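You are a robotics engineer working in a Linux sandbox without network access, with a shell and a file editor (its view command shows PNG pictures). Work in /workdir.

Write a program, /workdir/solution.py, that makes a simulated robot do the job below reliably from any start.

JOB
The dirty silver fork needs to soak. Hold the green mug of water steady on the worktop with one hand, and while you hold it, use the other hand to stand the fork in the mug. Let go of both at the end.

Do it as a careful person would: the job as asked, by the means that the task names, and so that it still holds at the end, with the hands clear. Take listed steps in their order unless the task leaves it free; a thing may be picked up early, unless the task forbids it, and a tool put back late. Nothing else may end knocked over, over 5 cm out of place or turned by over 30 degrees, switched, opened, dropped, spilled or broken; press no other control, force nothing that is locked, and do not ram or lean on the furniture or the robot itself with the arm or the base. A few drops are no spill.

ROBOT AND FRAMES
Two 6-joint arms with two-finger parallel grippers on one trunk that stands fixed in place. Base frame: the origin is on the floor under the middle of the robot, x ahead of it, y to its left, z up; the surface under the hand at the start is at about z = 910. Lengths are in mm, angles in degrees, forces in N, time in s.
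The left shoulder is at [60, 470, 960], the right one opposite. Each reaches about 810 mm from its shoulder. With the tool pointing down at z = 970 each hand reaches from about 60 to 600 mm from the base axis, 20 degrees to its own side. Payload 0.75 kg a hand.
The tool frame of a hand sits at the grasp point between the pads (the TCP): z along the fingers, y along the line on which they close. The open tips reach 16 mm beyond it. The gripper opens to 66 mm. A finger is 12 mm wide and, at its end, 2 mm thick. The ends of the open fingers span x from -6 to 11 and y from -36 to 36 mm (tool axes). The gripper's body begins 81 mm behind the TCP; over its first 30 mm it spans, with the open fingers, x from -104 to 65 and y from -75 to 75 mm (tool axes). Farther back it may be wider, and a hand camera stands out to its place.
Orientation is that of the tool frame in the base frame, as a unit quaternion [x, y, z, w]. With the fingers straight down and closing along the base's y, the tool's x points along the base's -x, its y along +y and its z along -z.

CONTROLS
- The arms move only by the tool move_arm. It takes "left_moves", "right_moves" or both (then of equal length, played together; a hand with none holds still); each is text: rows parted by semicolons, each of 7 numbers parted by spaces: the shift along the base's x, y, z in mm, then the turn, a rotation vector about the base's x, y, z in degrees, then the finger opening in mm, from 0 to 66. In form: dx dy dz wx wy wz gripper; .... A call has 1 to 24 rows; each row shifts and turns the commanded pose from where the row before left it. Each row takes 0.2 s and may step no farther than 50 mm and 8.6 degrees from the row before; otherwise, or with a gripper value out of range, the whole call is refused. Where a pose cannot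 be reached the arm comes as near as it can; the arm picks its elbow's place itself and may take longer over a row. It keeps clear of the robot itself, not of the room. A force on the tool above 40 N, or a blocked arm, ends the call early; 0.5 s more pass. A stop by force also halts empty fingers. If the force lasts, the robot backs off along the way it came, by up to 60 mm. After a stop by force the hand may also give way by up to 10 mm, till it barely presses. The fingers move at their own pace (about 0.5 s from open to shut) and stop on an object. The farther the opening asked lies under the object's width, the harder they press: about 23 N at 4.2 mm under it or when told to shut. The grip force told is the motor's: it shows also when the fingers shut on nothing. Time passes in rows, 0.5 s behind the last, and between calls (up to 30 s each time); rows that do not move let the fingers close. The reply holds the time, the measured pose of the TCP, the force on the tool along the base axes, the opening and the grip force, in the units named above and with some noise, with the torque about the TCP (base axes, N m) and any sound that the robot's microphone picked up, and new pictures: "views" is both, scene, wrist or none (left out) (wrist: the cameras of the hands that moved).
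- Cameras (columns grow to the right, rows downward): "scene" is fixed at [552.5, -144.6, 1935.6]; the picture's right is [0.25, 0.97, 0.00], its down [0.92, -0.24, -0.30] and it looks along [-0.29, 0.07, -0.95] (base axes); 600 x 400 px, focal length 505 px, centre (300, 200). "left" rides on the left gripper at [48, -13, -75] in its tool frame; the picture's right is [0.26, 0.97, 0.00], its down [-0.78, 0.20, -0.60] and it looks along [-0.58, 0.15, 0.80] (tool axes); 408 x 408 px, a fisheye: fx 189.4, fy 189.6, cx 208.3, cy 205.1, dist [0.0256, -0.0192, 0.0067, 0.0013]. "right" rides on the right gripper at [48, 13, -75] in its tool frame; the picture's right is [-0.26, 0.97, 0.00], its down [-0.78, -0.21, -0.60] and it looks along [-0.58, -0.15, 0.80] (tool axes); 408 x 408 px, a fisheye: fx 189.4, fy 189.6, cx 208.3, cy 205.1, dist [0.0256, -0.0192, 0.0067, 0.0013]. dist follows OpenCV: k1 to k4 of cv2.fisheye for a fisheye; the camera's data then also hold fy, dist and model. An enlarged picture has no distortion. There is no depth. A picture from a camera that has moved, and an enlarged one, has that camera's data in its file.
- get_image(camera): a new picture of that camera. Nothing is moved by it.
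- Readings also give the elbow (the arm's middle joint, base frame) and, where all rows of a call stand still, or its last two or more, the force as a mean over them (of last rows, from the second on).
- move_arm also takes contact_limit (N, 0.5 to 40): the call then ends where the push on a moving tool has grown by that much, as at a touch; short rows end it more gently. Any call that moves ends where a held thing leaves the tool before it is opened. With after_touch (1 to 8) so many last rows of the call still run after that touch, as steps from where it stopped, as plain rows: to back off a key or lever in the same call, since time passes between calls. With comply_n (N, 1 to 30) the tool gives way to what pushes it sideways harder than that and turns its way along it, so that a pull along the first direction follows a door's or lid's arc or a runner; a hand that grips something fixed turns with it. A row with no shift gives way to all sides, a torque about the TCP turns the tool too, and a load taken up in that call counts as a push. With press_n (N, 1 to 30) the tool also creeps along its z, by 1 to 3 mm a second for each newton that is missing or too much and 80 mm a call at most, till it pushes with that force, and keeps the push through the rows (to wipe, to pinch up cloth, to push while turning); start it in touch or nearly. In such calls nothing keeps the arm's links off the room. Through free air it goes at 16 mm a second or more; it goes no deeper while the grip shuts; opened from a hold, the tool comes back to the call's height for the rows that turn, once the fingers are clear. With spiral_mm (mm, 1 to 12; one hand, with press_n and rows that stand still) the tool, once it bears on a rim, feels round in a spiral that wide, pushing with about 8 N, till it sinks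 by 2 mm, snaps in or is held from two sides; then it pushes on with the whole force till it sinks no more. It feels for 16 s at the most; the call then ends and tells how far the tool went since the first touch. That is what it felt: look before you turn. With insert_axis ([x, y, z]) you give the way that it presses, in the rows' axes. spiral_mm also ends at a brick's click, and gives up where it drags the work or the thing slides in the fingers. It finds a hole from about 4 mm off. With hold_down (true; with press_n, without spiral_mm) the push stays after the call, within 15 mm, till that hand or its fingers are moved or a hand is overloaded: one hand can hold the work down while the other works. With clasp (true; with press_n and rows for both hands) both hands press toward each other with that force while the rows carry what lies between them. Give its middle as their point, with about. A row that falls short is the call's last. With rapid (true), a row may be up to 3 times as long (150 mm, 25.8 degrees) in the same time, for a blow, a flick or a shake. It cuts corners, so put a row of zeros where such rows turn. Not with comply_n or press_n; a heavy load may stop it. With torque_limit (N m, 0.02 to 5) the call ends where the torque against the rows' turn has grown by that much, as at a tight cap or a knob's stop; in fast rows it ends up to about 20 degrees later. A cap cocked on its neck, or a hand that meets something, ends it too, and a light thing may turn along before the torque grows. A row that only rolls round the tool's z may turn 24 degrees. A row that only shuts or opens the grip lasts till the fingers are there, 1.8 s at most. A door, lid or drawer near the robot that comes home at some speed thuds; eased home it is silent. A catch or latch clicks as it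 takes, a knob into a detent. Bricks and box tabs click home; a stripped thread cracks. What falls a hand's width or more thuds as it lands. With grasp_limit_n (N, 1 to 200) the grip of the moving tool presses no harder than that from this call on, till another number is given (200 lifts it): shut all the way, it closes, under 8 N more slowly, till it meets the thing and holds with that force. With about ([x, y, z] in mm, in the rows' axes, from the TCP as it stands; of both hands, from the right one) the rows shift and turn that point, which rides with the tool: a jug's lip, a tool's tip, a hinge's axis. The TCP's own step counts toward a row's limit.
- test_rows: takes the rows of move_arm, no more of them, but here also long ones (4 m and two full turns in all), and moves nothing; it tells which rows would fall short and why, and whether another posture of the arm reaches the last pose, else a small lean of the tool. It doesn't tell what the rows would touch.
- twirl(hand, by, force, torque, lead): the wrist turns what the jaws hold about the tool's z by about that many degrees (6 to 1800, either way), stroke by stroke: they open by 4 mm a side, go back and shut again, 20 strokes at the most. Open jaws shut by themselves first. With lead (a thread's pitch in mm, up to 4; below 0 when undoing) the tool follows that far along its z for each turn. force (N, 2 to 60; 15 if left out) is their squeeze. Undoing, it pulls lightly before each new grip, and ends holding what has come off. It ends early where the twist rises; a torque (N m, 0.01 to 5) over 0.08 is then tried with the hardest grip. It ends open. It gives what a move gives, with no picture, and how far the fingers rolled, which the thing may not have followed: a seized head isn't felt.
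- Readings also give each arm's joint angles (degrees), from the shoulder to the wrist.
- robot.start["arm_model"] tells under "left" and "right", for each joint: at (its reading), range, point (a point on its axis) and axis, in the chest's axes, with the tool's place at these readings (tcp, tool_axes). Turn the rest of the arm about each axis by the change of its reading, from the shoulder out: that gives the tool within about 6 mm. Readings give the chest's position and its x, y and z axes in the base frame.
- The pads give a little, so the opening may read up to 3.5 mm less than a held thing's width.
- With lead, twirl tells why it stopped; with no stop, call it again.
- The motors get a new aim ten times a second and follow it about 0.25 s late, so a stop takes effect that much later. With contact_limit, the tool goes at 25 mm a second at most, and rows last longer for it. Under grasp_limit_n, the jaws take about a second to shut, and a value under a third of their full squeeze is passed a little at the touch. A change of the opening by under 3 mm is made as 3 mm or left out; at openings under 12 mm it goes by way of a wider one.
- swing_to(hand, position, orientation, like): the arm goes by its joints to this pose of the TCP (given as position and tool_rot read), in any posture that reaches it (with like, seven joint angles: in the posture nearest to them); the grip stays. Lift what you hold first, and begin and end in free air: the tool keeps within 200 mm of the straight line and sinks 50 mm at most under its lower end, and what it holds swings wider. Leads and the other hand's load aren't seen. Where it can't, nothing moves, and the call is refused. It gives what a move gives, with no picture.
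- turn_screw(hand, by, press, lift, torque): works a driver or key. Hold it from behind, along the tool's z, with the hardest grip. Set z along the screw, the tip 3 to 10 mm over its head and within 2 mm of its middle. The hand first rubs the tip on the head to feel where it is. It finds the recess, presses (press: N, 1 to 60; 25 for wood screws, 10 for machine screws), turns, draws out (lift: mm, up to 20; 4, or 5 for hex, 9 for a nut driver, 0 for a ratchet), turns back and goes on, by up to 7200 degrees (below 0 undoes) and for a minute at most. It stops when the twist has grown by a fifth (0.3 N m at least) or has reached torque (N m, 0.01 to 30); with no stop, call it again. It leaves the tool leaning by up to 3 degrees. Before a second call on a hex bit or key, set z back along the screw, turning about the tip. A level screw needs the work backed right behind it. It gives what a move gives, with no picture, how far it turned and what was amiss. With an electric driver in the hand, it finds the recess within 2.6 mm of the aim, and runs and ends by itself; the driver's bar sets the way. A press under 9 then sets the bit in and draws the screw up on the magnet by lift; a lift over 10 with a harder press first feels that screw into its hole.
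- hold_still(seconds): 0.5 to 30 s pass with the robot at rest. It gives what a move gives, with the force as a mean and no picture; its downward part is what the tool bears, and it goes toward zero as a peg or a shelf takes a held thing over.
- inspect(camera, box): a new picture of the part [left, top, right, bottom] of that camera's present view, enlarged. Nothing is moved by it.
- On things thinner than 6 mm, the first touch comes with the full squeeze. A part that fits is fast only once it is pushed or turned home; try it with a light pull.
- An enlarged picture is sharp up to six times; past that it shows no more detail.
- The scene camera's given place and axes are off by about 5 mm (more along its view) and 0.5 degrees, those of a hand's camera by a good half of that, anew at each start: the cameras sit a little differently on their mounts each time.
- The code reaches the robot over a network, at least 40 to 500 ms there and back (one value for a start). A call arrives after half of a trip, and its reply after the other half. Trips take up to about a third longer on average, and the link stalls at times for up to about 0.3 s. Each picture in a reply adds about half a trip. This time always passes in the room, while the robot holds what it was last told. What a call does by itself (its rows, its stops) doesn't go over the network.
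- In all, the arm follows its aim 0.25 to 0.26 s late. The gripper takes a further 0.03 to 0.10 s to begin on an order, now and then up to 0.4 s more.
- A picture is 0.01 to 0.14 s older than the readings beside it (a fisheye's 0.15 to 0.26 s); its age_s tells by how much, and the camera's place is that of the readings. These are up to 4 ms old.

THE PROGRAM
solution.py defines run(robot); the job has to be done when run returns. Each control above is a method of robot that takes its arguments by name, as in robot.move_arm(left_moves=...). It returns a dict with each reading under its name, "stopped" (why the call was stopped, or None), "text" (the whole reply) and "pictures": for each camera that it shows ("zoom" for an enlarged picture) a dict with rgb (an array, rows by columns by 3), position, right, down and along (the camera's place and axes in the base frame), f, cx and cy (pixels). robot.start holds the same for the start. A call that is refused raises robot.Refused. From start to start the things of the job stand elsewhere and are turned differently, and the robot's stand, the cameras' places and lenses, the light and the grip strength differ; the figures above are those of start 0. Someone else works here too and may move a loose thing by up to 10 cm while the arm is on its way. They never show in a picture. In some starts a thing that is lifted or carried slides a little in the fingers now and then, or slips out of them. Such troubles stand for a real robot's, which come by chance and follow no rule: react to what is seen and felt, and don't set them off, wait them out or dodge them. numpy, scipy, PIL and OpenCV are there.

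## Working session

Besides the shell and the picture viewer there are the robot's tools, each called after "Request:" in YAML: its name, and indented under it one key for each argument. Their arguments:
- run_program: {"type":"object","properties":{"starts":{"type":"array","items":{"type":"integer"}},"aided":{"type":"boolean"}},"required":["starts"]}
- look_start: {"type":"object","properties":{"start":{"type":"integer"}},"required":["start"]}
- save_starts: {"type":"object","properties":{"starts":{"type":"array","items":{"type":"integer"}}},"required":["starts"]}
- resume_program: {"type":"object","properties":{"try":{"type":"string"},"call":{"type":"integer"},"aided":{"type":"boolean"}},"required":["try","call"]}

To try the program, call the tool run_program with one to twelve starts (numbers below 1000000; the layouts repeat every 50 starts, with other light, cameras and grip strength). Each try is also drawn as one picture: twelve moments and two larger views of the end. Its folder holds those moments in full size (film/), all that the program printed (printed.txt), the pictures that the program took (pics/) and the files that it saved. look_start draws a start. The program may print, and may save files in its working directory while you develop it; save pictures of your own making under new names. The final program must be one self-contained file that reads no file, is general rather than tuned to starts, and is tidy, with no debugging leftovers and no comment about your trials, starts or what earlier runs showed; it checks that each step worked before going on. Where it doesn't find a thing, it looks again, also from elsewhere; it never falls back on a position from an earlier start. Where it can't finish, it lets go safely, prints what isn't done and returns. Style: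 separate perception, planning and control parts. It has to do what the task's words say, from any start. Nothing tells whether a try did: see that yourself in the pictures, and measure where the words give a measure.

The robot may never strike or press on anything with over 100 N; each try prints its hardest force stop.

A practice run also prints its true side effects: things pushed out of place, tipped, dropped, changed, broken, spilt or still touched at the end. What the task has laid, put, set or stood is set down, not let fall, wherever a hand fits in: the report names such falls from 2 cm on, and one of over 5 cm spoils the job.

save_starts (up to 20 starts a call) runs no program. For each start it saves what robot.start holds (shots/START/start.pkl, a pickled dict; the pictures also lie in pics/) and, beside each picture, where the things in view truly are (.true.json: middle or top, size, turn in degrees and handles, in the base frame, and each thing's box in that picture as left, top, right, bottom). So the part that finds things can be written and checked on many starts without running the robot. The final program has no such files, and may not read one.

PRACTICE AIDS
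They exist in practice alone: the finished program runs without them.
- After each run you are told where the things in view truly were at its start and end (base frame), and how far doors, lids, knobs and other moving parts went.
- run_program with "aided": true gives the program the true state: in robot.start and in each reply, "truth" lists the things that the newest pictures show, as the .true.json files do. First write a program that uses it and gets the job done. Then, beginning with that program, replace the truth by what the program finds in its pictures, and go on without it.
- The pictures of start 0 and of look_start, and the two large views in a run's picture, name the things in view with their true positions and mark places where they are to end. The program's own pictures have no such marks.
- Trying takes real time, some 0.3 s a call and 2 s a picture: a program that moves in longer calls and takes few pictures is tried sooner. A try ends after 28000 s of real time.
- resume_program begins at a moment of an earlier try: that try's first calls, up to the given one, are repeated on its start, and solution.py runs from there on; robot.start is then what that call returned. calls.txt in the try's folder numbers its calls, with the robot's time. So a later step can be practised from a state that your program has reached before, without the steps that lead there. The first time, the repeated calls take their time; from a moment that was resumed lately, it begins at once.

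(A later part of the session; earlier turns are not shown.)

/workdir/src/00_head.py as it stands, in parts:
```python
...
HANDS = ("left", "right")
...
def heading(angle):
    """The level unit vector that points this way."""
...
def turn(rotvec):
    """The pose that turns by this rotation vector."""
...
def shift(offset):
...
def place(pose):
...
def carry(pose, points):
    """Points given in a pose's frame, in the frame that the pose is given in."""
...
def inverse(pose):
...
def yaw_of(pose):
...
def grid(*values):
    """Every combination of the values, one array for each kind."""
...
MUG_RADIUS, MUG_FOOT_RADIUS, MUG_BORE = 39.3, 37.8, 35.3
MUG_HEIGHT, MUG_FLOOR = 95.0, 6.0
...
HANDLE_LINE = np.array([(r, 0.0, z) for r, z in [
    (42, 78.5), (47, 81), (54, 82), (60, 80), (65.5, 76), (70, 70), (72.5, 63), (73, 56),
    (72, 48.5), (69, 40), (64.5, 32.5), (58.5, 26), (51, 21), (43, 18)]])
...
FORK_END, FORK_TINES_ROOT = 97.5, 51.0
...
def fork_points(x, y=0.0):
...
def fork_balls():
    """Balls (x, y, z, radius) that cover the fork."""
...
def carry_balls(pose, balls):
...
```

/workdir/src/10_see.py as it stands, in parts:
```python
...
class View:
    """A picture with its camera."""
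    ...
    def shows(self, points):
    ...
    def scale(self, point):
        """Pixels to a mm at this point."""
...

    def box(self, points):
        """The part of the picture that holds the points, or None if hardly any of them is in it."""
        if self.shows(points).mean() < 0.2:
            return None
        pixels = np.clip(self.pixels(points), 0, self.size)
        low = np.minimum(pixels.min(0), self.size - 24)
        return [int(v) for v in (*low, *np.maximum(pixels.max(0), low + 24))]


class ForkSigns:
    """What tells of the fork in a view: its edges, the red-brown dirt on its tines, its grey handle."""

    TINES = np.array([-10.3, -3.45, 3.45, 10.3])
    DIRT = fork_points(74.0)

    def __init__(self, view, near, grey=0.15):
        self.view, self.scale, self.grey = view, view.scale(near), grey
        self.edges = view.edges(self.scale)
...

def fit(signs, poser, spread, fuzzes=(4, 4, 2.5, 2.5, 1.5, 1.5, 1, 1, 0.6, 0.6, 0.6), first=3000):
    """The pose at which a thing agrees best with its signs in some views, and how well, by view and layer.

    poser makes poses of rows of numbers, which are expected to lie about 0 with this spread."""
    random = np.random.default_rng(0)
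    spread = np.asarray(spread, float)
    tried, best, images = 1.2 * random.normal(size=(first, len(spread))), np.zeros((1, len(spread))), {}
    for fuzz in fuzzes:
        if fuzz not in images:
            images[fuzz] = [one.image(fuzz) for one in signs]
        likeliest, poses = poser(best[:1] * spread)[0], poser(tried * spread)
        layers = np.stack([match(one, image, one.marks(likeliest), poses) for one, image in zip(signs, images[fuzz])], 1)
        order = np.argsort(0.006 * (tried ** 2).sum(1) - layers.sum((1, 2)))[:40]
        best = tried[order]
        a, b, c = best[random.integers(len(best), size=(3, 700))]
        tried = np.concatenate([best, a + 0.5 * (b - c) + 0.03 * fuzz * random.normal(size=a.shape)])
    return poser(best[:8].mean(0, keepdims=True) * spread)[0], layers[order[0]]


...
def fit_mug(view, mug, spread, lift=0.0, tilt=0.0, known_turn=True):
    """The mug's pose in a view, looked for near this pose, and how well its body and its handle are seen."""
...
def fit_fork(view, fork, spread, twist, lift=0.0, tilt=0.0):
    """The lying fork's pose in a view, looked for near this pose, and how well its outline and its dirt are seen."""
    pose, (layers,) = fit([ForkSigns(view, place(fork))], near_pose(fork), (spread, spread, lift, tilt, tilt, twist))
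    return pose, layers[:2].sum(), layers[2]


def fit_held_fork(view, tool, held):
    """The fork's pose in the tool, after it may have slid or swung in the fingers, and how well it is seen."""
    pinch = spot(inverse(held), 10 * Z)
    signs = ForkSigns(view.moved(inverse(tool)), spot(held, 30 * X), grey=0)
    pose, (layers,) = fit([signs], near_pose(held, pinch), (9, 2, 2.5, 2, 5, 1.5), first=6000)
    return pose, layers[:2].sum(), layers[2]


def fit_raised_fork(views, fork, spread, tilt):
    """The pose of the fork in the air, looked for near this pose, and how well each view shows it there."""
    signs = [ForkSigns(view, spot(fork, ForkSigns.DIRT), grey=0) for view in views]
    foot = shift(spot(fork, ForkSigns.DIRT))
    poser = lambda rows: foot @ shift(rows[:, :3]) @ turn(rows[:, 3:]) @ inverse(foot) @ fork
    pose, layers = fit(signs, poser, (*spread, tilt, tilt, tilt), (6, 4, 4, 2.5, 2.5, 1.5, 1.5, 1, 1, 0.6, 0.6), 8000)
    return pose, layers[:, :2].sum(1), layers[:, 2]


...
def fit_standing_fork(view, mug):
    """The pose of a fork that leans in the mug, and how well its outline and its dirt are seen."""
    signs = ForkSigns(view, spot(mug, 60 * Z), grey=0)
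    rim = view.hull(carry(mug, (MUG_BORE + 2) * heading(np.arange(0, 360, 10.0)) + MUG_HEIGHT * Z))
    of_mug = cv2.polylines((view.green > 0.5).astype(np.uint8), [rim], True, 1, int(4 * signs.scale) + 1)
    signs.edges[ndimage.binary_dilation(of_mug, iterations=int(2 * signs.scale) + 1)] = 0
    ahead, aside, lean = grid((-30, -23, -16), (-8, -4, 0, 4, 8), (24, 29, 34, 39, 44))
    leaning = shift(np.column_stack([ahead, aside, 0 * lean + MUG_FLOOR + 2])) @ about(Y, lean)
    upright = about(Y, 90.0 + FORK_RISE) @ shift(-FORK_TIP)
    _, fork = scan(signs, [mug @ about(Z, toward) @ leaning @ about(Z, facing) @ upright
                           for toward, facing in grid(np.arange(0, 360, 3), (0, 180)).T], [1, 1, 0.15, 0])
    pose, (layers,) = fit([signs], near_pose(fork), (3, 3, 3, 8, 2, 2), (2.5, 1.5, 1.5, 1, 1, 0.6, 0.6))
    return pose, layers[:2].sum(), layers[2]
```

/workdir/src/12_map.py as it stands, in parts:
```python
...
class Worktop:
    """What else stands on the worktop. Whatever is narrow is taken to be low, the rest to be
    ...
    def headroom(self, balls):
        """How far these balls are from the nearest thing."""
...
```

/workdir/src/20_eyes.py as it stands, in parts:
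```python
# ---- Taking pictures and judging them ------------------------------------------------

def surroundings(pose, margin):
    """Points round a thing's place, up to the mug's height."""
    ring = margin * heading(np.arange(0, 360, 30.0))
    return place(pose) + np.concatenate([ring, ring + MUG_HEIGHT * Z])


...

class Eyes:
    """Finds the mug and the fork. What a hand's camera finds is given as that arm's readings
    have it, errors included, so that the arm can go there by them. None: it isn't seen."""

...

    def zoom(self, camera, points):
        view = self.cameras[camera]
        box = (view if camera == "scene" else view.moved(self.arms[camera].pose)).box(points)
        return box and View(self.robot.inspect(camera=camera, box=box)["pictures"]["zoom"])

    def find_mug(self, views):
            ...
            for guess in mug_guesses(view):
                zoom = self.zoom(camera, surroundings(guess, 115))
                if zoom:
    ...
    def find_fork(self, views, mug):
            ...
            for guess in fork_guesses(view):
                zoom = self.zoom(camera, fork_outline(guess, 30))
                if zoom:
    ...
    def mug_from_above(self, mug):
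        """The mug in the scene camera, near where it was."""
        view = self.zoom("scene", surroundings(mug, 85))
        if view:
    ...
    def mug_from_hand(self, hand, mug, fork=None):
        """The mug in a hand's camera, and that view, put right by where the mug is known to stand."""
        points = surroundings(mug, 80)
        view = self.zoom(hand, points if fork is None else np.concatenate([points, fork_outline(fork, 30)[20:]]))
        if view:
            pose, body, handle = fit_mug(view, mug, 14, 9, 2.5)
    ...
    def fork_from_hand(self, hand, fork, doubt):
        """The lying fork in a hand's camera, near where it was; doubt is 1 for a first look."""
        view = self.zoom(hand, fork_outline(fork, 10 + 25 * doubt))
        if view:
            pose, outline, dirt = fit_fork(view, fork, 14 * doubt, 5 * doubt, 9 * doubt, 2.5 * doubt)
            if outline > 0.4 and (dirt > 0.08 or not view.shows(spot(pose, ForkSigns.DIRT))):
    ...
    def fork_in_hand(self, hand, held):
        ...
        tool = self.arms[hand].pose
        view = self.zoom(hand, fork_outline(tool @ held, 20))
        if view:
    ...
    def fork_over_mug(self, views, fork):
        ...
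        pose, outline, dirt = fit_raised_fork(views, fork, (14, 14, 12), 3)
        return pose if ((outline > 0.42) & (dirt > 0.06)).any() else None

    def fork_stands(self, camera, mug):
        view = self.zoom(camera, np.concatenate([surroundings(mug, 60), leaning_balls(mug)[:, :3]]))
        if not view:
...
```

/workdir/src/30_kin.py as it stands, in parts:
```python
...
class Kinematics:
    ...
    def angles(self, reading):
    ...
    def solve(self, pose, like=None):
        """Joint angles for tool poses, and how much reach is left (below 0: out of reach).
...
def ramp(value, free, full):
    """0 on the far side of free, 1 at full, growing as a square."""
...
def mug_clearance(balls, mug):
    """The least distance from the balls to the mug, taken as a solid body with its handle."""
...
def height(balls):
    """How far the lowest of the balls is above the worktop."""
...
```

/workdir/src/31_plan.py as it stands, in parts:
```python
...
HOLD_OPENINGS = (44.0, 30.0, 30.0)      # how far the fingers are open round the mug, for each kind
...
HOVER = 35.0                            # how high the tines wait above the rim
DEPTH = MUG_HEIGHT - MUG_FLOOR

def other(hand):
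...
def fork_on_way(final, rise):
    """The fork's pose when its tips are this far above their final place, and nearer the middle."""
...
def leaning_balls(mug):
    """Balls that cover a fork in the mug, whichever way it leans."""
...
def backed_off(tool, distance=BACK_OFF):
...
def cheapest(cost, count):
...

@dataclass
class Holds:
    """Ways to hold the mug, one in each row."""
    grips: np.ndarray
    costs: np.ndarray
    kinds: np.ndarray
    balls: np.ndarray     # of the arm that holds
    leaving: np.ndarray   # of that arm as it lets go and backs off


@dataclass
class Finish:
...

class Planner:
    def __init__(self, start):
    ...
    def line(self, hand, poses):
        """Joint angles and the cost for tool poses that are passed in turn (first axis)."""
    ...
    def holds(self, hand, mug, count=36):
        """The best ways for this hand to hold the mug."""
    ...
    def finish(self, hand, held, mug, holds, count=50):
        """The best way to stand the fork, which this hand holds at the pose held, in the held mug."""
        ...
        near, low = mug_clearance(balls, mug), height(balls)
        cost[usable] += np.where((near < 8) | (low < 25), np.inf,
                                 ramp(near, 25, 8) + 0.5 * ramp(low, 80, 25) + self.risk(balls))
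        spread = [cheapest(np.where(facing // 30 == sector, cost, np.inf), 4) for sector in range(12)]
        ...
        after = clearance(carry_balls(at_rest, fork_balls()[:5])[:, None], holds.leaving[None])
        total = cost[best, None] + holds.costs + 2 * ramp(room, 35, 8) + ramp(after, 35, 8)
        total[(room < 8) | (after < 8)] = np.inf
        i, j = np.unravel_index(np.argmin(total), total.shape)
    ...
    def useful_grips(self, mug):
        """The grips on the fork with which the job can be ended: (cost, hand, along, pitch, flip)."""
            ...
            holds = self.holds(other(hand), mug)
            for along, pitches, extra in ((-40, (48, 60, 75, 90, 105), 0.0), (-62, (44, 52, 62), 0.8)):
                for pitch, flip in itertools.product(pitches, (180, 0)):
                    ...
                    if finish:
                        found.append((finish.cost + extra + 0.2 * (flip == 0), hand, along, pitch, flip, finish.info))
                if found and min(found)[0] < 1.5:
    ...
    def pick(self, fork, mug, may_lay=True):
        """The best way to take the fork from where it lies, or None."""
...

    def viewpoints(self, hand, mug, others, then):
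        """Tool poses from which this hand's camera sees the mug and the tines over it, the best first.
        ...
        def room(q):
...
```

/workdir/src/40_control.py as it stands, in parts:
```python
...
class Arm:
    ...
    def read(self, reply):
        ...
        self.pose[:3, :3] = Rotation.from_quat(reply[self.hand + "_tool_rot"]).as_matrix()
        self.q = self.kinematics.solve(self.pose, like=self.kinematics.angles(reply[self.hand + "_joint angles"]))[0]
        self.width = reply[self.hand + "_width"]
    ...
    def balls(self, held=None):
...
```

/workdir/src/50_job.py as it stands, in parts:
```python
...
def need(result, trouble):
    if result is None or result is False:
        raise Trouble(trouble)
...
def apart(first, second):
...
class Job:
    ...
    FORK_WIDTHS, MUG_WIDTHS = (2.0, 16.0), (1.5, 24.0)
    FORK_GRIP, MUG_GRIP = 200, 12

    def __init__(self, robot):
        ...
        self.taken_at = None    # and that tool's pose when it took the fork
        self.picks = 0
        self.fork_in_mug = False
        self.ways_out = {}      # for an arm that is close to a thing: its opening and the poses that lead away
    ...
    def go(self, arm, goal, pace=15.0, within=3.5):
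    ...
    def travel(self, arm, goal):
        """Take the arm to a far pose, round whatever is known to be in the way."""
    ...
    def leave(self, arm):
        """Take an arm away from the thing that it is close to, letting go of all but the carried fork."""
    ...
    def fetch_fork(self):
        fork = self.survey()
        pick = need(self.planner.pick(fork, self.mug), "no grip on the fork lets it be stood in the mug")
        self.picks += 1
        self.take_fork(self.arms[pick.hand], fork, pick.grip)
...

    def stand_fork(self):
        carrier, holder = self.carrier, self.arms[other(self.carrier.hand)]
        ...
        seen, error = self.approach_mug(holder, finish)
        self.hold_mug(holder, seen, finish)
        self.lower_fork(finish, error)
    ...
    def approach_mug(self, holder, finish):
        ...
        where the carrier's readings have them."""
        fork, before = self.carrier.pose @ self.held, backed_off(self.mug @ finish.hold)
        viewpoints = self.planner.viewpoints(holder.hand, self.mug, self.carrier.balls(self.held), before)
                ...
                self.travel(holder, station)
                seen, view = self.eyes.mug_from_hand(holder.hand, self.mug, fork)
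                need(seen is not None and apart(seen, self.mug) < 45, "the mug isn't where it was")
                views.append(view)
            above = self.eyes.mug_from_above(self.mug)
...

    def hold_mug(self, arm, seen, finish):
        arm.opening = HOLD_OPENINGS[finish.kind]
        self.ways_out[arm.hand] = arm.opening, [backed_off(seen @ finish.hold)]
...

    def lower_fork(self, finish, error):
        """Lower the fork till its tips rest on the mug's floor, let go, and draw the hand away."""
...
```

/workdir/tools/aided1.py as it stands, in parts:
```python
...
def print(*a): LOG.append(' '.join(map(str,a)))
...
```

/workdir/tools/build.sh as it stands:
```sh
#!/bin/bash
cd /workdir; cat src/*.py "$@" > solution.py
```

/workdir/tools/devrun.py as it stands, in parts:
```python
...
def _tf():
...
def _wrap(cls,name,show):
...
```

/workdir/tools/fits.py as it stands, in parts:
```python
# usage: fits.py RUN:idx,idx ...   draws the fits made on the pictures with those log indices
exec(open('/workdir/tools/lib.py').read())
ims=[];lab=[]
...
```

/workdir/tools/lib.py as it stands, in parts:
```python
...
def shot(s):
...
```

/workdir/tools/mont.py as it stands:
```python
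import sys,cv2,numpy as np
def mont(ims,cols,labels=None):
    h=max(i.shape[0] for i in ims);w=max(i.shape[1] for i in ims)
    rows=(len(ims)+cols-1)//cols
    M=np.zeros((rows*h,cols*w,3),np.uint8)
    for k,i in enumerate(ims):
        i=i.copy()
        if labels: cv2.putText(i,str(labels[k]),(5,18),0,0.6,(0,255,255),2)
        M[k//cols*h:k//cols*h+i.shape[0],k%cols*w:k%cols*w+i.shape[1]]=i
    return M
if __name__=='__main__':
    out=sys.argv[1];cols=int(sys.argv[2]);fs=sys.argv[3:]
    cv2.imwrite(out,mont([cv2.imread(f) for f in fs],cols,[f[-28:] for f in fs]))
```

View /workdir/view/v.png

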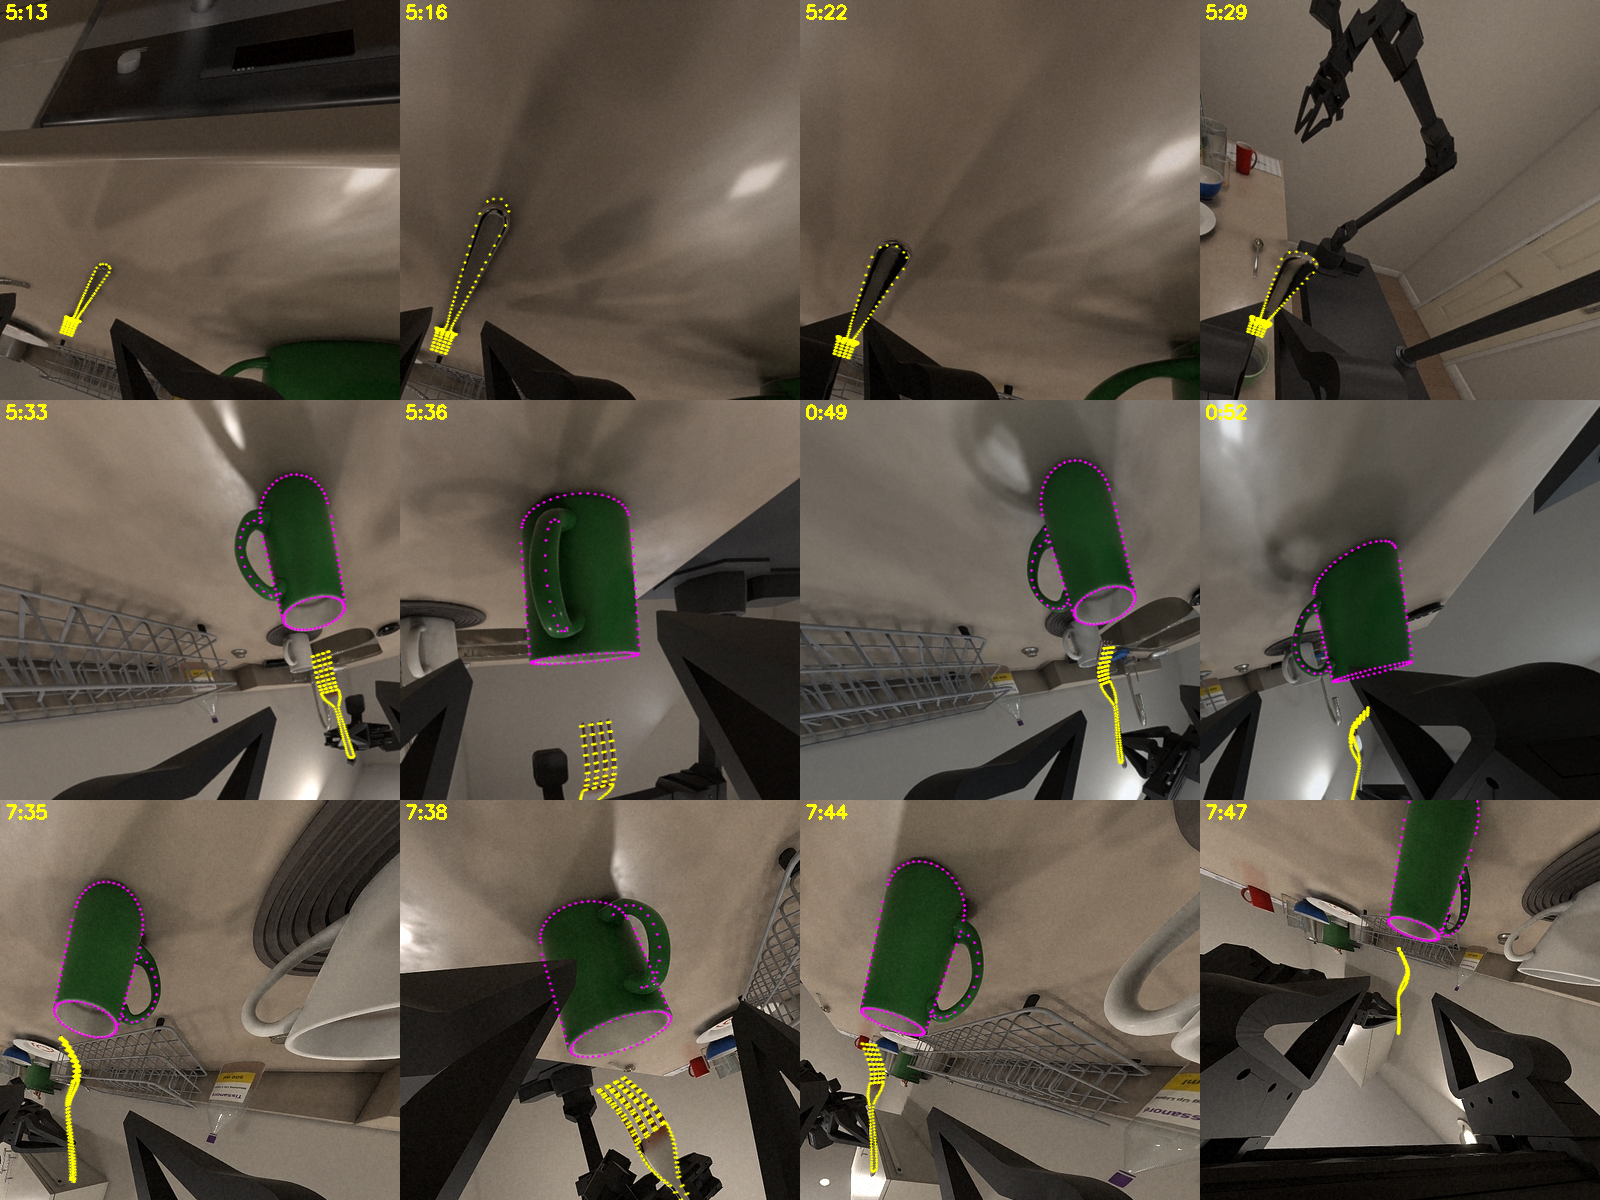

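```bash
cd /workdir && python3 - <<'E'
s=open('src/10_see.py').read()
a=s.index("    def box(self, points):");b=s.index("class ForkSigns")
s=s[:a]+'''    def box(self, points, margin):
        """The part of the picture that holds the points and so many mm round them; None if few are in it."""
        shown = points[self.shows(points)]
        if len(shown) < 0.2 * len(points):
            return None
        pixels, pad = self.pixels(shown), min(margin * self.scale(shown.mean(0)), 1.3 * margin)
        low, high = np.clip([pixels.min(0) - pad, pixels.max(0) + pad], 0, self.size)
        return [int(v) for v in (*low, *high)]


'''+s[b:]
open('src/10_see.py','w').write(s)
s=open('src/20_eyes.py').read()
a=s.index("def surroundings");b=s.index("class Eyes")
s=s[:a]+'''def mug_outline(mug):
    ring = MUG_RADIUS * heading(np.arange(0, 360, 30.0))
    return carry(mug, np.concatenate([ring, ring + MUG_HEIGHT * Z, HANDLE_LINE[::3]]))


def fork_outline(fork, start=-FORK_END):
    return carry(fork, fork_points(*grid(np.linspace(start, FORK_END, 20), (-6, 6))))


'''+s[b:]
s=s.replace("def zoom(self, camera, points):","def zoom(self, camera, points, margin):").replace(".box(points)",".box(points, margin)")
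s=s.replace("surroundings(guess, 115))","mug_outline(guess)[:24], 80)").replace("fork_outline(guess, 30))","fork_outline(guess), 30)")
s=s.replace('surroundings(mug, 85))','mug_outline(mug), 25)')
s=s.replace("""        points = surroundings(mug, 80)
        view = self.zoom(hand, points if fork is None else np.concatenate([points, fork_outline(fork, 30)[20:]]))
""","""        points = mug_outline(mug)
        view = self.zoom(hand, points if fork is None else np.concatenate([points, fork_outline(fork, -50)]), 30)
""")
s=s.replace("fork_outline(fork, 10 + 25 * doubt))","fork_outline(fork), 35 * doubt)").replace("fit_fork(view, fork, 14 * doubt, 5 * doubt, 9 * doubt, 2.5 * doubt)","fit_fork(view, fork, 16 * doubt, 5 * doubt, 9 * doubt, 2.5 * doubt)")
s=s.replace("fork_outline(tool @ held, 20))","fork_outline(tool @ held), 18)")
s=s.replace("np.concatenate([surroundings(mug, 60), leaning_balls(mug)[:, :3]]))","np.concatenate([mug_outline(mug), leaning_balls(mug)[:, :3]]), 25)")
s=s.replace("((outline > 0.42) & (dirt > 0.06)).any()","((outline > 0.3) & (outline + np.minimum(dirt, 0.25) > 0.56)).any()")
open('src/20_eyes.py','w').write(s)
s=open('src/10_see.py').read()
s=s.replace("(spread, spread, lift, tilt, tilt, twist))\n","(spread, spread, lift, tilt, tilt, twist))\n").replace("0.6, 0.6, 0.6), first=3000)","0.6, 0.6, 0.6), first=8000)").replace(", first=6000)",")").replace("0.6, 0.6), 8000)","0.6, 0.6))")
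open('src/10_see.py','w').write(s)
s=open('src/31_plan.py').read()
s=s.replace("finish.cost + extra + 0.2 * (flip == 0)","finish.cost + extra + (flip == 0) * (0.3 + ramp(pitch, 75, 48))")
open('src/31_plan.py','w').write(s)
E
cat > /tmp/t7.py <<'E'
exec(open('/workdir/tools/lib.py').read())
rng=np.random.default_rng(0)
for s in map(int,sys.argv[1:]):
    st,mug,fork=shot(s);P=Planner(st)
    rb=np.concatenate([P.arms[h].balls(P.arms[h].angles(st[h+'_joint angles']),66.) for h in HANDS])
    V=[View(st['pictures'][c]) for c in ('scene','left','right')]
    mug=fit_mug(V[0],mug,10)[0];fork=fit_fork(V[0],fork,10,3)[0]
    P.worktop=Worktop(V,rb,mug,fork);t=time.time()
    pk=P.pick(fork,mug);t=time.time()-t
    out=[]
    if pk and pk.lay_at is None:
        H=P.holds(other(pk.hand),mug)
        for k in range(4):
            held=inverse(pk.grip)@shift(rng.normal(size=3)*[5,2,2.5])@turn(rng.normal(size=3)*[1.5,3,1])
            f=P.finish(pk.hand,held,mug,H);out.append(f and f'{f.info[0]}{f.cost:.1f}')
    print(s,place(mug)[:2].astype(int),int(yaw_of(mug)),pk and f'{pk.cost:.1f} {pk.hand} {[x if isinstance(x,str) else round(float(x),1) for x in pk.info]}'.replace('.0,',','),*out,f'{t:.0f}s',flush=True)
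E
(python3 /tmp/t7.py $(seq 0 19) > /tmp/a.txt & python3 /tmp/t7.py $(seq 20 39) > /tmp/b.txt; wait); cat /tmp/a.txt /tmp/b.txt
```

```text
0 [397 225] -42 2.2 left [-40, 60, 180, 0, 'T', 165, 180, 16, 46, 2.1, 0.0] T2.1 T2.1 T2.1 T2.1 1s
1 [388 118] -170 2.3 right ['lay', 0, 120, 0, 180, 0.1, 1.9] 2s
2 [596 223] -89 None 0s
3 [520  99] 100 0.1 right [-40, 60, 180, 0, 'H', 210, 0, 16, 42, 0, 0.1] H0.1 H0.1 H0.1 H0.1 1s
4 [397  44] 47 0.2 right [-40, 75, 180, 0, 'H', 225, 180, 16, 43, 0.1, 0.1] H0.1 H0.1 H0.2 H0.1 1s
5 [400 127] -64 1.1 left [-40, 48, 180, -5, 'H', 75, 0, 16, 48, 0.2, 0.0] H0.3 H0.3 H0.3 H0.3 1s
6 [407 109] 121 0.1 right [-40, 60, 180, 0, 'H', 270, 0, 16, 47, 0, 0.1] H0.1 H0.1 H0.1 H0.0 1s
7 [451 131] 43 4.3 right [-40, 105, 180, 0, 'W', 255, 90, 16, 16, 1.8, 1.4] W3.9 None H3.5 None 2s
8 [452  99] -170 1.5 right [-40, 90, 180, -10, 'H', 255, 90, 16, 31, 0, 0.5] H0.6 H0.6 H0.6 H0.7 1s
9 [356  85] -143 0.6 right [-40, 90, 180, 0, 'H', 285, 90, 16, 43, 0.1, 0.5] H0.5 H0.3 H0.7 H0.4 2s
10 [508 144] -111 3.1 right ['lay', 0, 120, 0, 180, 0.8, 2.0] 1s
11 [443 116] 86 0.1 right [-40, 60, 180, 0, 'H', 210, 0, 16, 43, 0, 0.1] H0.1 H0.1 H0.1 H0.1 1s
12 [275 216] -30 2.1 left [-40, 105, 180, 0, 'T', 60, 180, 16, 42, 1.2, 0.8] T1.8 T1.8 T1.7 None 1s
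13 [465 123] 63 1.2 right [-40, 105, 180, 0, 'H', 225, 180, 8, 42, 0.1, 1.1] H0.8 H1.3 H1.5 H1.9 1s
14 [491  35] -89 1.8 right ['lay', -25, 120, 0, 180, 0, 1.7] 1s
15 [607 186] 173 5.6 right ['lay', -25, 120, 0, 180, 0.5, 4.8] 0s
16 [492  52] 59 1.2 right [-40, 75, 180, 0, 'H', 240, 0, 16, 39, 1.1, 0.1] H1.3 H1.2 H1.2 H1.3 1s
17 [621 126] -110 4.3 left ['lay', 0, 120, -18, 180, 1.2, 2.9] 0s
18 [470 117] -93 2.7 right ['lay', 0, 60, 9, 0, 0.3, 1.9] 1s
19 [383 -29] 37 2.9 right ['lay', 0, 120, 0, 180, 0.5, 2.3] 1s
20 [527  20] 105 1.9 right [-40, 60, 180, 0, 'H', 195, 0, 16, 51, 0, 0.1] H0.1 H0.1 H0.1 H0.1 1s
21 [492  72] 26 1.6 right [-40, 90, 180, 0, 'H', 210, 90, 23, 36, 1, 0.6] H1.5 H1.8 H1.8 T1.5 1s
22 [327  48] 1 2.8 right ['lay', -25, 120, 0, 180, 0, 2.5] 1s
23 [330 174] 18 0.2 right [-40, 60, 180, 0, 'H', 270, 0, 16, 45, 0.1, 0.1] H0.2 H0.3 H0.2 H0.2 1s
24 [535  17] -150 1.5 right [-40, 75, 180, 5, 'H', 255, 0, 16, 29, 0.7, 0.3] H1.3 H1.4 T1.5 H1.3 1s
25 [452 107] 2 2.6 right [-40, 105, 180, -5, 'T', 255, -140, 16, 49, 1.2, 1.0] T2.0 T2.5 None T2.2 1s
26 [314  43] -10 3.3 right [-40, 90, 180, 0, 'T', 285, 180, 16, 36, 1.1, 0.1] T1.2 T1.3 T1.2 T1.3 2s
27 [543   6] -173 1.2 right [-40, 75, 0, 0, 'H', 240, 90, 16, 34, 0.1, 0.7] H1.0 H0.9 H0.8 H0.9 1s
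28 [597 -23] -90 2.5 right ['lay', -25, 105, 0, 0, 0.1, 1.9] 1s
29 [476  87] -96 2.4 right ['lay', -25, 60, 0, 0, 0.1, 2.2] 1s
30 [474  76] 47 3.8 right ['lay', -25, 120, 0, 180, 0, 3.7] 2s
31 [509 109] 102 0.4 right [-40, 75, 180, 0, 'H', 225, 0, 16, 33, 0.3, 0.1] H0.4 H0.5 H0.4 H0.5 1s
32 [427 145] -8 3.3 left [-40, 60, 180, 0, 'T', 195, 0, 16, 43, 3.2, 0.0] T3.3 T3.3 T3.3 T3.3 1s
33 [525  82] 122 0.3 right [-40, 60, 180, 0, 'H', 210, 0, 16, 50, 0, 0.1] H0.1 H0.1 H0.1 H0.2 1s
34 [305  61] 63 1.5 right [-40, 105, 180, -5, 'H', 225, 180, 16, 44, 0, 0.8] H0.7 H0.8 H1.2 H1.7 1s
35 [500  94] 133 1.5 right [-40, 105, 180, -5, 'H', 240, 180, 8, 38, 0, 1.1] H1.2 H1.0 H0.8 H0.8 1s
36 [415 283] 57 1.7 right [-40, 60, 180, 0, 'H', 250, 0, 31, 35, 0.2, 1.4] H1.7 H1.7 H1.6 H1.6 0s
37 [498 162] 151 2.4 right ['lay', 0, 120, 0, 180, 0.1, 2.1] 1s
38 [340 266] 158 0.4 right [-40, 60, 180, 0, 'H', 260, 0, 27, 52, 0, 0.4] H0.3 H0.3 H0.4 H0.4 0s
39 [408 115] -171 0.1 right [-40, 60, 180, 0, 'H', 270, 0, 16, 45, 0, 0.1] H0.1 H0.1 H0.1 H0.1 1s
```

```bash
cd /workdir && cat > /tmp/t8.py <<'E'
exec(open('/workdir/tools/lib.py').read())
for s in (7,12,25,13,34,35):
    st,mug,fork=shot(s);P=Planner(st)
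    rb=np.concatenate([P.arms[h].balls(P.arms[h].angles(st[h+'_joint angles']),66.) for h in HANDS])
    V=[View(st['pictures'][c]) for c in ('scene','left','right')]
    mug=fit_mug(V[0],mug,10)[0];fork=fit_fork(V[0],fork,10,3)[0]
    P.worktop=Worktop(V,rb,mug,fork)
    pk=P.pick(fork,mug);held=inverse(pk.grip);f=P.finish(pk.hand,held,mug,P.holds(other(pk.hand),mug))
    A=P.arms[pk.hand]
    T=np.array([shift(place(mug))@fork_on_way(f.final,r)@inverse(held) for r in (0,DEPTH+HOVER)])
    q,sp=A.solve(T);print(s,q,sp,height(A.balls(q,34.)),mug_clearance(A.balls(q,34.),mug))
print(A.low,A.high)
for s in (2,15,17,36,38):
    st,mug,fork=shot(s);print(s,place(mug),yaw_of(mug),np.linalg.norm(place(mug)[:2]-[60,-470]),place(fork),yaw_of(fork))
E
python3 /tmp/t8.py
```

```text
7 [[ 49.7  48.7  68.3 -23.8 -50.5  39.5]
 [ 48.5  40.9  58.2 -34.8 -35.3  53.9]] [73.5 50.1] [ 26.7 105.9] [13.5 82.7]
12 [[-16.2  10.3 125.  -83.4 103.  135.6]
 [-18.4  -3.6 114.8 -90.2 102.5 110.6]] [275.1 230.9] [ 63.1 163.6] [10.5 92.9]
25 [[  62.7   42.1   73.1   44.8  -45.3  -29.3]
 [  61.4   35.4   60.5 -117.1   32.7  127.1]] [86.1 55.2] [ 60.2 117. ] [11.8 90.7]
13 [[ 59.7  44.8  69.8  22.6 -40.  -21. ]
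 [ 59.5  38.6  56.7  38.6 -23.  -39.6]] [77.5 47. ] [ 55.9 110.8] [13.5 87.5]
34 [[  72.1   22.2  105.8   30.8  -47.4  -23. ]
 [  71.3   13.5   92.5 -132.7   29.7  135.7]] [194.7 146. ] [ 63.3 150.8] [10.7 93.1]
35 [[ 52.7  43.4  72.6   4.3 -38.7  -3.8]
 [ 52.6  36.8  59.9   7.8 -19.5  -7.8]] [84.7 53.8] [ 55.9 114.3] [13.7 87.6]
[-175. -104.    2. -175. -105. -175.] [175.  70. 178. 175. 126. 175.]
2 [582.  212.8 910. ] -89.99999999999999 859.4764918251109 [455.  37. 910.] 173.0
15 [598.7 183.7 910. ] 173.0 847.0476503008535 [ 505. -110.  910.] -132.0
17 [611.4 126.7 910. ] -109.99999999999999 812.4565225343366 [481. -14. 910.] 68.00000000000001
36 [417.  283.1 910. ] 58.00000000000001 833.408768982837 [579. -37. 910.] 59.99999999999999
38 [345.7 264.6 910. ] 160.0 788.1613452687546 [462.  37. 910.] 15.000000000000002
```

```bash
cd /workdir && python3 - <<'E'
s=open('src/31_plan.py').read()
s=s.replace("""np.where((near < 8) | (low < 25), np.inf,
                                 ramp(near, 25, 8) + 0.5 * ramp(low, 80, 25)""","""np.where((near < 4) | (low < 18), np.inf,
                                 3 * ramp(near, 28, 8) + 0.5 * ramp(low, 80, 25)""")
s=s.replace("2 * ramp(room, 35, 8) + ramp(after, 35, 8)\n        total[(room < 8) | (after < 8)] = np.inf","3 * ramp(room, 35, 8) + ramp(after, 35, 8)\n        total[(room < 4) | (after < 4)] = np.inf")
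s=s.replace("((-40, (48, 60, 75, 90, 105), 0.0), (-62, (44, 52, 62), 0.8))","((-46, (48, 60, 75, 90, 105), 0.0), (-64, (44, 52, 62, 80, 100), 0.8))")
s=s.replace('''    def viewpoints(self''','''    def slide(self, fork, mug):
        """The best short slide of the mug, for when it stands where the hands can't work together."""
        options = []
        for way in np.arange(0, 360, 30.0):
            moved = shift(MUG_SLIDE * heading(way)) @ mug
            body = carry_balls(moved, np.array([[0, 0, 0, MUG_RADIUS], [60, 0, 0, 8]]))
            if self.worktop.room(body) < 8 or mug_clearance(carry_balls(fork, fork_balls()), moved) < 25:
                continue
            pick = self.pick(fork, moved)
            for hand in HANDS if pick else ():
                holds = self.holds(hand, mug)
                costs = holds.costs + self.line(hand, np.stack([moved @ holds.grips, backed_off(moved @ holds.grips)]))[1]
                options += [Slide(pick.cost + 0.3 * costs[k], hand, holds.grips[k], holds.kinds[k], place(moved) - place(mug))
                            for k in cheapest(costs, 1)]
        return min(options, key=lambda o: o.cost, default=None)

    def viewpoints(self''')
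s=s.replace('''class Planner:''','''@dataclass
class Slide:
    """How the mug is slid into reach."""
    cost: float
    hand: str
    hold: np.ndarray
    kind: int
    offset: np.ndarray


class Planner:''')
s=s.replace("DEPTH = MUG_HEIGHT","MUG_SLIDE = 34.0                        # how far the mug is slid if it is out of reach\nDEPTH = MUG_HEIGHT")
open('src/31_plan.py','w').write(s)

s=open('src/50_job.py').read()
s=s.replace('''        pick = need(self.planner.pick(fork, self.mug), "no grip on the fork lets it be stood in the mug")
''','''        pick = self.planner.pick(fork, self.mug)
        if not self.mug_slid and (pick is None or pick.cost > self.AWKWARD):
            slide = self.planner.slide(fork, self.mug)
            if slide and (pick is None or slide.cost < pick.cost - 1.5):
                return self.slide_mug(self.arms[slide.hand], slide)
        need(pick, "no grip on the fork lets it be stood in the mug")
''')
s=s.replace("        self.picks = 0\n","        self.picks, self.mug_slid = 0, False\n").replace("    FORK_GRIP,","    AWKWARD = 7.0\n    FORK_GRIP,")
s=s.replace('''    def stand_fork(self):''','''    def slide_mug(self, arm, slide):
        self.travel(arm, backed_off(self.mug @ slide.hold))
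        self.hold_mug(arm, self.look_at_mug(arm)[0], slide.hold, slide.kind)
        self.mug_slid = True
        goal = shift(slide.offset) @ arm.pose
        self.ways_out[arm.hand] = HOLD_OPENINGS[slide.kind], [backed_off(goal)]
        self.go(arm, goal, pace=4, within=6)
        self.mug = shift(slide.offset) @ self.mug
        self.leave(arm)

    def look_at_mug(self, arm, fork=None):
        seen, view = self.eyes.mug_from_hand(arm.hand, self.mug, fork)
        need(seen is not None and apart(seen, self.mug) < 45, "the mug isn't where it was")
        return seen, view

    def stand_fork(self):''')
s=s.replace('''                seen, view = self.eyes.mug_from_hand(holder.hand, self.mug, fork)
                need(seen is not None and apart(seen, self.mug) < 45, "the mug isn't where it was")
''','''                seen, view = self.look_at_mug(holder, fork)
''')
s=s.replace("self.hold_mug(holder, seen, finish)","self.hold_mug(holder, seen, finish.hold, finish.kind)")
a=s.index("    def hold_mug");b=s.index("    def lower_fork")
s=s[:a]+s[a:b].replace("seen, finish)","seen, hold, kind)").replace("finish.hold","hold").replace("finish.kind","kind")+s[b:]
s=s.replace("need(seen is not None and apart(seen, self.mug) < 45,","need(seen is not None and bool(apart(seen, self.mug) < 45),")
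s=s.replace("""    if result is None or result is False:""","""    if result is None or isinstance(result, (bool, np.bool_)) and not result:""").replace("bool(apart(seen, self.mug) < 45)","apart(seen, self.mug) < 45")
open('src/50_job.py','w').write(s)
E
sed -i "s|^    out=\[\]|    out=[]\n    if pk is None or pk.cost>7: sl=P.slide(fork,mug);out=[sl and (round(sl.cost,1),sl.hand,sl.kind,sl.offset)]|" /tmp/t7.py
(python3 /tmp/t7.py $(seq 0 19) > /tmp/a.txt & python3 /tmp/t7.py $(seq 20 39) > /tmp/b.txt; wait); cat /tmp/a.txt /tmp/b.txt | awk '{ if ($0 ~ /None|lay/ || $0 ~ /\] -?[0-9]+ [2-9]\./) print }'
```

```text
0 [397 225] -42 2.2 left [-46, 60, 180, 0, 'T', 165, 180, 16, 46, 2.1, 0.0] T2.1 T2.1 T2.1 T2.1 1s
1 [388 118] -170 2.3 right ['lay', 0, 120, 0, 180, 0.1, 1.9] 2s
2 [596 223] -89 None None 0s
7 [451 131] 43 4.9 right [-46, 105, 180, 0, 'H', 270, -90, 23, 18, 1.5, 2.1] H4.5 H9.1 H4.0 W7.2 2s
10 [508 144] -111 3.1 right ['lay', 0, 120, 0, 180, 0.8, 2.0] 1s
12 [275 216] -30 2.5 left ['lay', -25, 105, 0, 180, 0, 2.3] 1s
14 [491  35] -89 1.8 right ['lay', -25, 120, 0, 180, 0, 1.7] 1s
15 [607 186] 173 5.5 right ['lay', -25, 120, 0, 180, 0.5, 4.7] 0s
17 [621 126] -110 4.2 left ['lay', 0, 120, -18, 180, 1.2, 2.9] 0s
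18 [470 117] -93 2.6 right ['lay', 0, 60, 9, 0, 0.3, 1.8] 1s
19 [383 -29] 37 3.1 right ['lay', 0, 120, 0, 180, 0.5, 2.5] 2s
22 [327  48] 1 2.8 right ['lay', -25, 120, 0, 180, 0, 2.5] 2s
25 [452 107] 2 3.2 right ['lay', -25, 120, 0, 180, 0, 2.9] 1s
26 [314  43] -10 3.7 right [-46, 60, 180, 0, 'H', 195, 0, 16, 40, 1, 0.0] H1.1 H1.1 H1.1 H1.1 2s
28 [597 -23] -90 2.5 right ['lay', -25, 105, 0, 0, 0.1, 1.9] 1s
29 [476  87] -96 2.5 right ['lay', -25, 60, 0, 0, 0.1, 1.8] 2s
30 [474  76] 47 3.9 right ['lay', -25, 120, 0, 180, 0, 3.8] 2s
32 [427 145] -8 3.3 left [-46, 60, 180, 0, 'T', 195, 0, 16, 44, 3.2, 0.0] T3.3 T3.3 T3.3 T3.3 1s
34 [305  61] 63 1.9 right ['lay', -25, 120, 0, 180, 0, 1.7] 2s
35 [500  94] 133 2.0 right ['lay', -25, 120, 0, 180, 0, 1.8] 1s
37 [498 162] 151 2.4 right ['lay', 0, 120, 0, 180, 0.1, 2.0] 1s
```

```bash
cd /workdir && cat > /tmp/t8.py <<'E'
exec(open('/workdir/tools/lib.py').read())
s=2
st,mug,fork=shot(s);P=Planner(st)
rb=np.concatenate([P.arms[h].balls(P.arms[h].angles(st[h+'_joint angles']),66.) for h in HANDS])
V=[View(st['pictures'][c]) for c in ('scene','left','right')]
mt=mug
mug=fit_mug(V[0],mug,10)[0];fork=fit_fork(V[0],fork,10,3)[0]
P.worktop=Worktop(V,rb,mug,fork)
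for h in HANDS:
    H=P.holds(h,mug);print(h,[(k,H.costs[H.kinds==k].min().round(1)) for k in set(H.kinds)])
for d in (0,20,34,45,60):
  for way in (210,240):
    moved=shift(d*heading(way*1.))@mug
    body = carry_balls(moved, np.array([[0, 0, 0, MUG_RADIUS], [60, 0, 0, 8]]))
    g=P.useful_grips(moved);pk=P.pick(fork,moved)
    print(d,way,P.worktop.room(body).round(),mug_clearance(carry_balls(fork, fork_balls()), moved).round(),g[:1],pk and (pk.cost,pk.info))
E
python3 /tmp/t8.py | sed 's/np.float64//g'
```

```text
left [(np.int64(0), (1.2)), (np.int64(1), (1.2)), (np.int64(2), (1.8))]
right []
0 210 9.0 120.0 [] None
0 240 9.0 120.0 [] None
20 210 -7.0 107.0 [((7.232385235867384), 'right', -64, 62, 180, ('W', 245, 0, 31, 16, 1.8, 3.0))] ((9.101926935517673), ('lay', (-25.0), (120.0), (0.0), (180.0), (0.0), (8.9)))
20 240 -7.0 102.0 [((7.183620828982321), 'right', -64, 62, 180, ('W', 245, 0, 31, 16, 1.8, 2.9))] ((9.05316252863261), ('lay', (-25.0), (120.0), (0.0), (180.0), (0.0), (8.9)))
34 210 -15.0 99.0 [((5.633920177810342), 'right', -46, 60, 180, ('W', 240, 0, 31, 16, 1.9, 2.1))] ((7.502236460269568), ('lay', (-25.0), (120.0), (0.0), (180.0), (0.0), (7.3)))
34 240 -21.0 90.0 [((5.597033739701561), 'right', -46, 60, 180, ('W', 240, 0, 31, 16, 2.2, 1.9))] ((7.465350022160788), ('lay', (-25.0), (120.0), (0.0), (180.0), (0.0), (7.3)))
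45 210 -21.0 93.0 [((2.7710328608224732), 'left', -46, 75, 180, ('H', 120, 180, 16, 44, 2.7, 0.0))] ((4.81231636874273), ('lay', (-25.0), (120.0), (0.0), (180.0), (0.0), (4.5)))
45 240 -35.0 81.0 [((2.630812306123227), 'left', -46, 75, 180, ('H', 135, 180, 16, 46, 2.6, 0.0))] ((4.567963931517995), ('lay', (-25.0), (120.0), (0.0), (180.0), (0.0), (4.3)))
60 210 -18.0 84.0 [((1.9098345401861243), 'left', -46, 75, 180, ('H', 120, 180, 16, 44, 1.9, 0.0))] ((3.951118048106381), ('lay', (-25.0), (120.0), (0.0), (180.0), (0.0), (3.7)))
60 240 -31.0 68.0 [((1.9033680962776272), 'left', -46, 48, 180, ('H', 180, 0, 16, 35, 1.9, 0.0))] ((3.89965970456661), ('lay', (-25.0), (120.0), (0.0), (180.0), (0.0), (3.7)))
```

```bash
cd /workdir && python3 - <<'E'
s=open('src/31_plan.py').read()
s=s.replace("""            body = carry_balls(moved, np.array([[0, 0, 0, MUG_RADIUS], [60, 0, 0, 8]]))
            if self.worktop.room(body) < 8 or""","""            body = carry_balls(moved, np.array([[0, 0, 70, MUG_RADIUS], [60, 0, 60, 15]]))
            if self.worktop.headroom(body) < 8 or""").replace("MUG_SLIDE = 34.0","MUG_SLIDE = 39.0")
open('src/31_plan.py','w').write(s)
E
python3 /tmp/t7.py 2; cat >> tools/devrun.py <<'E'
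_wrap(Job,'slide_mug',lambda s,a,r:f'{a[1].hand} {a[1].kind} {a[1].offset} {_tf()}')
E
tools/build.sh tools/dev.py tools/devrun.py && python3 -c "import solution"
```

```text
2 [596 223] -89 None (np.float64(5.5), 'left', np.int64(1), array([-19.5, -33.8,   0. ])) 0s
```

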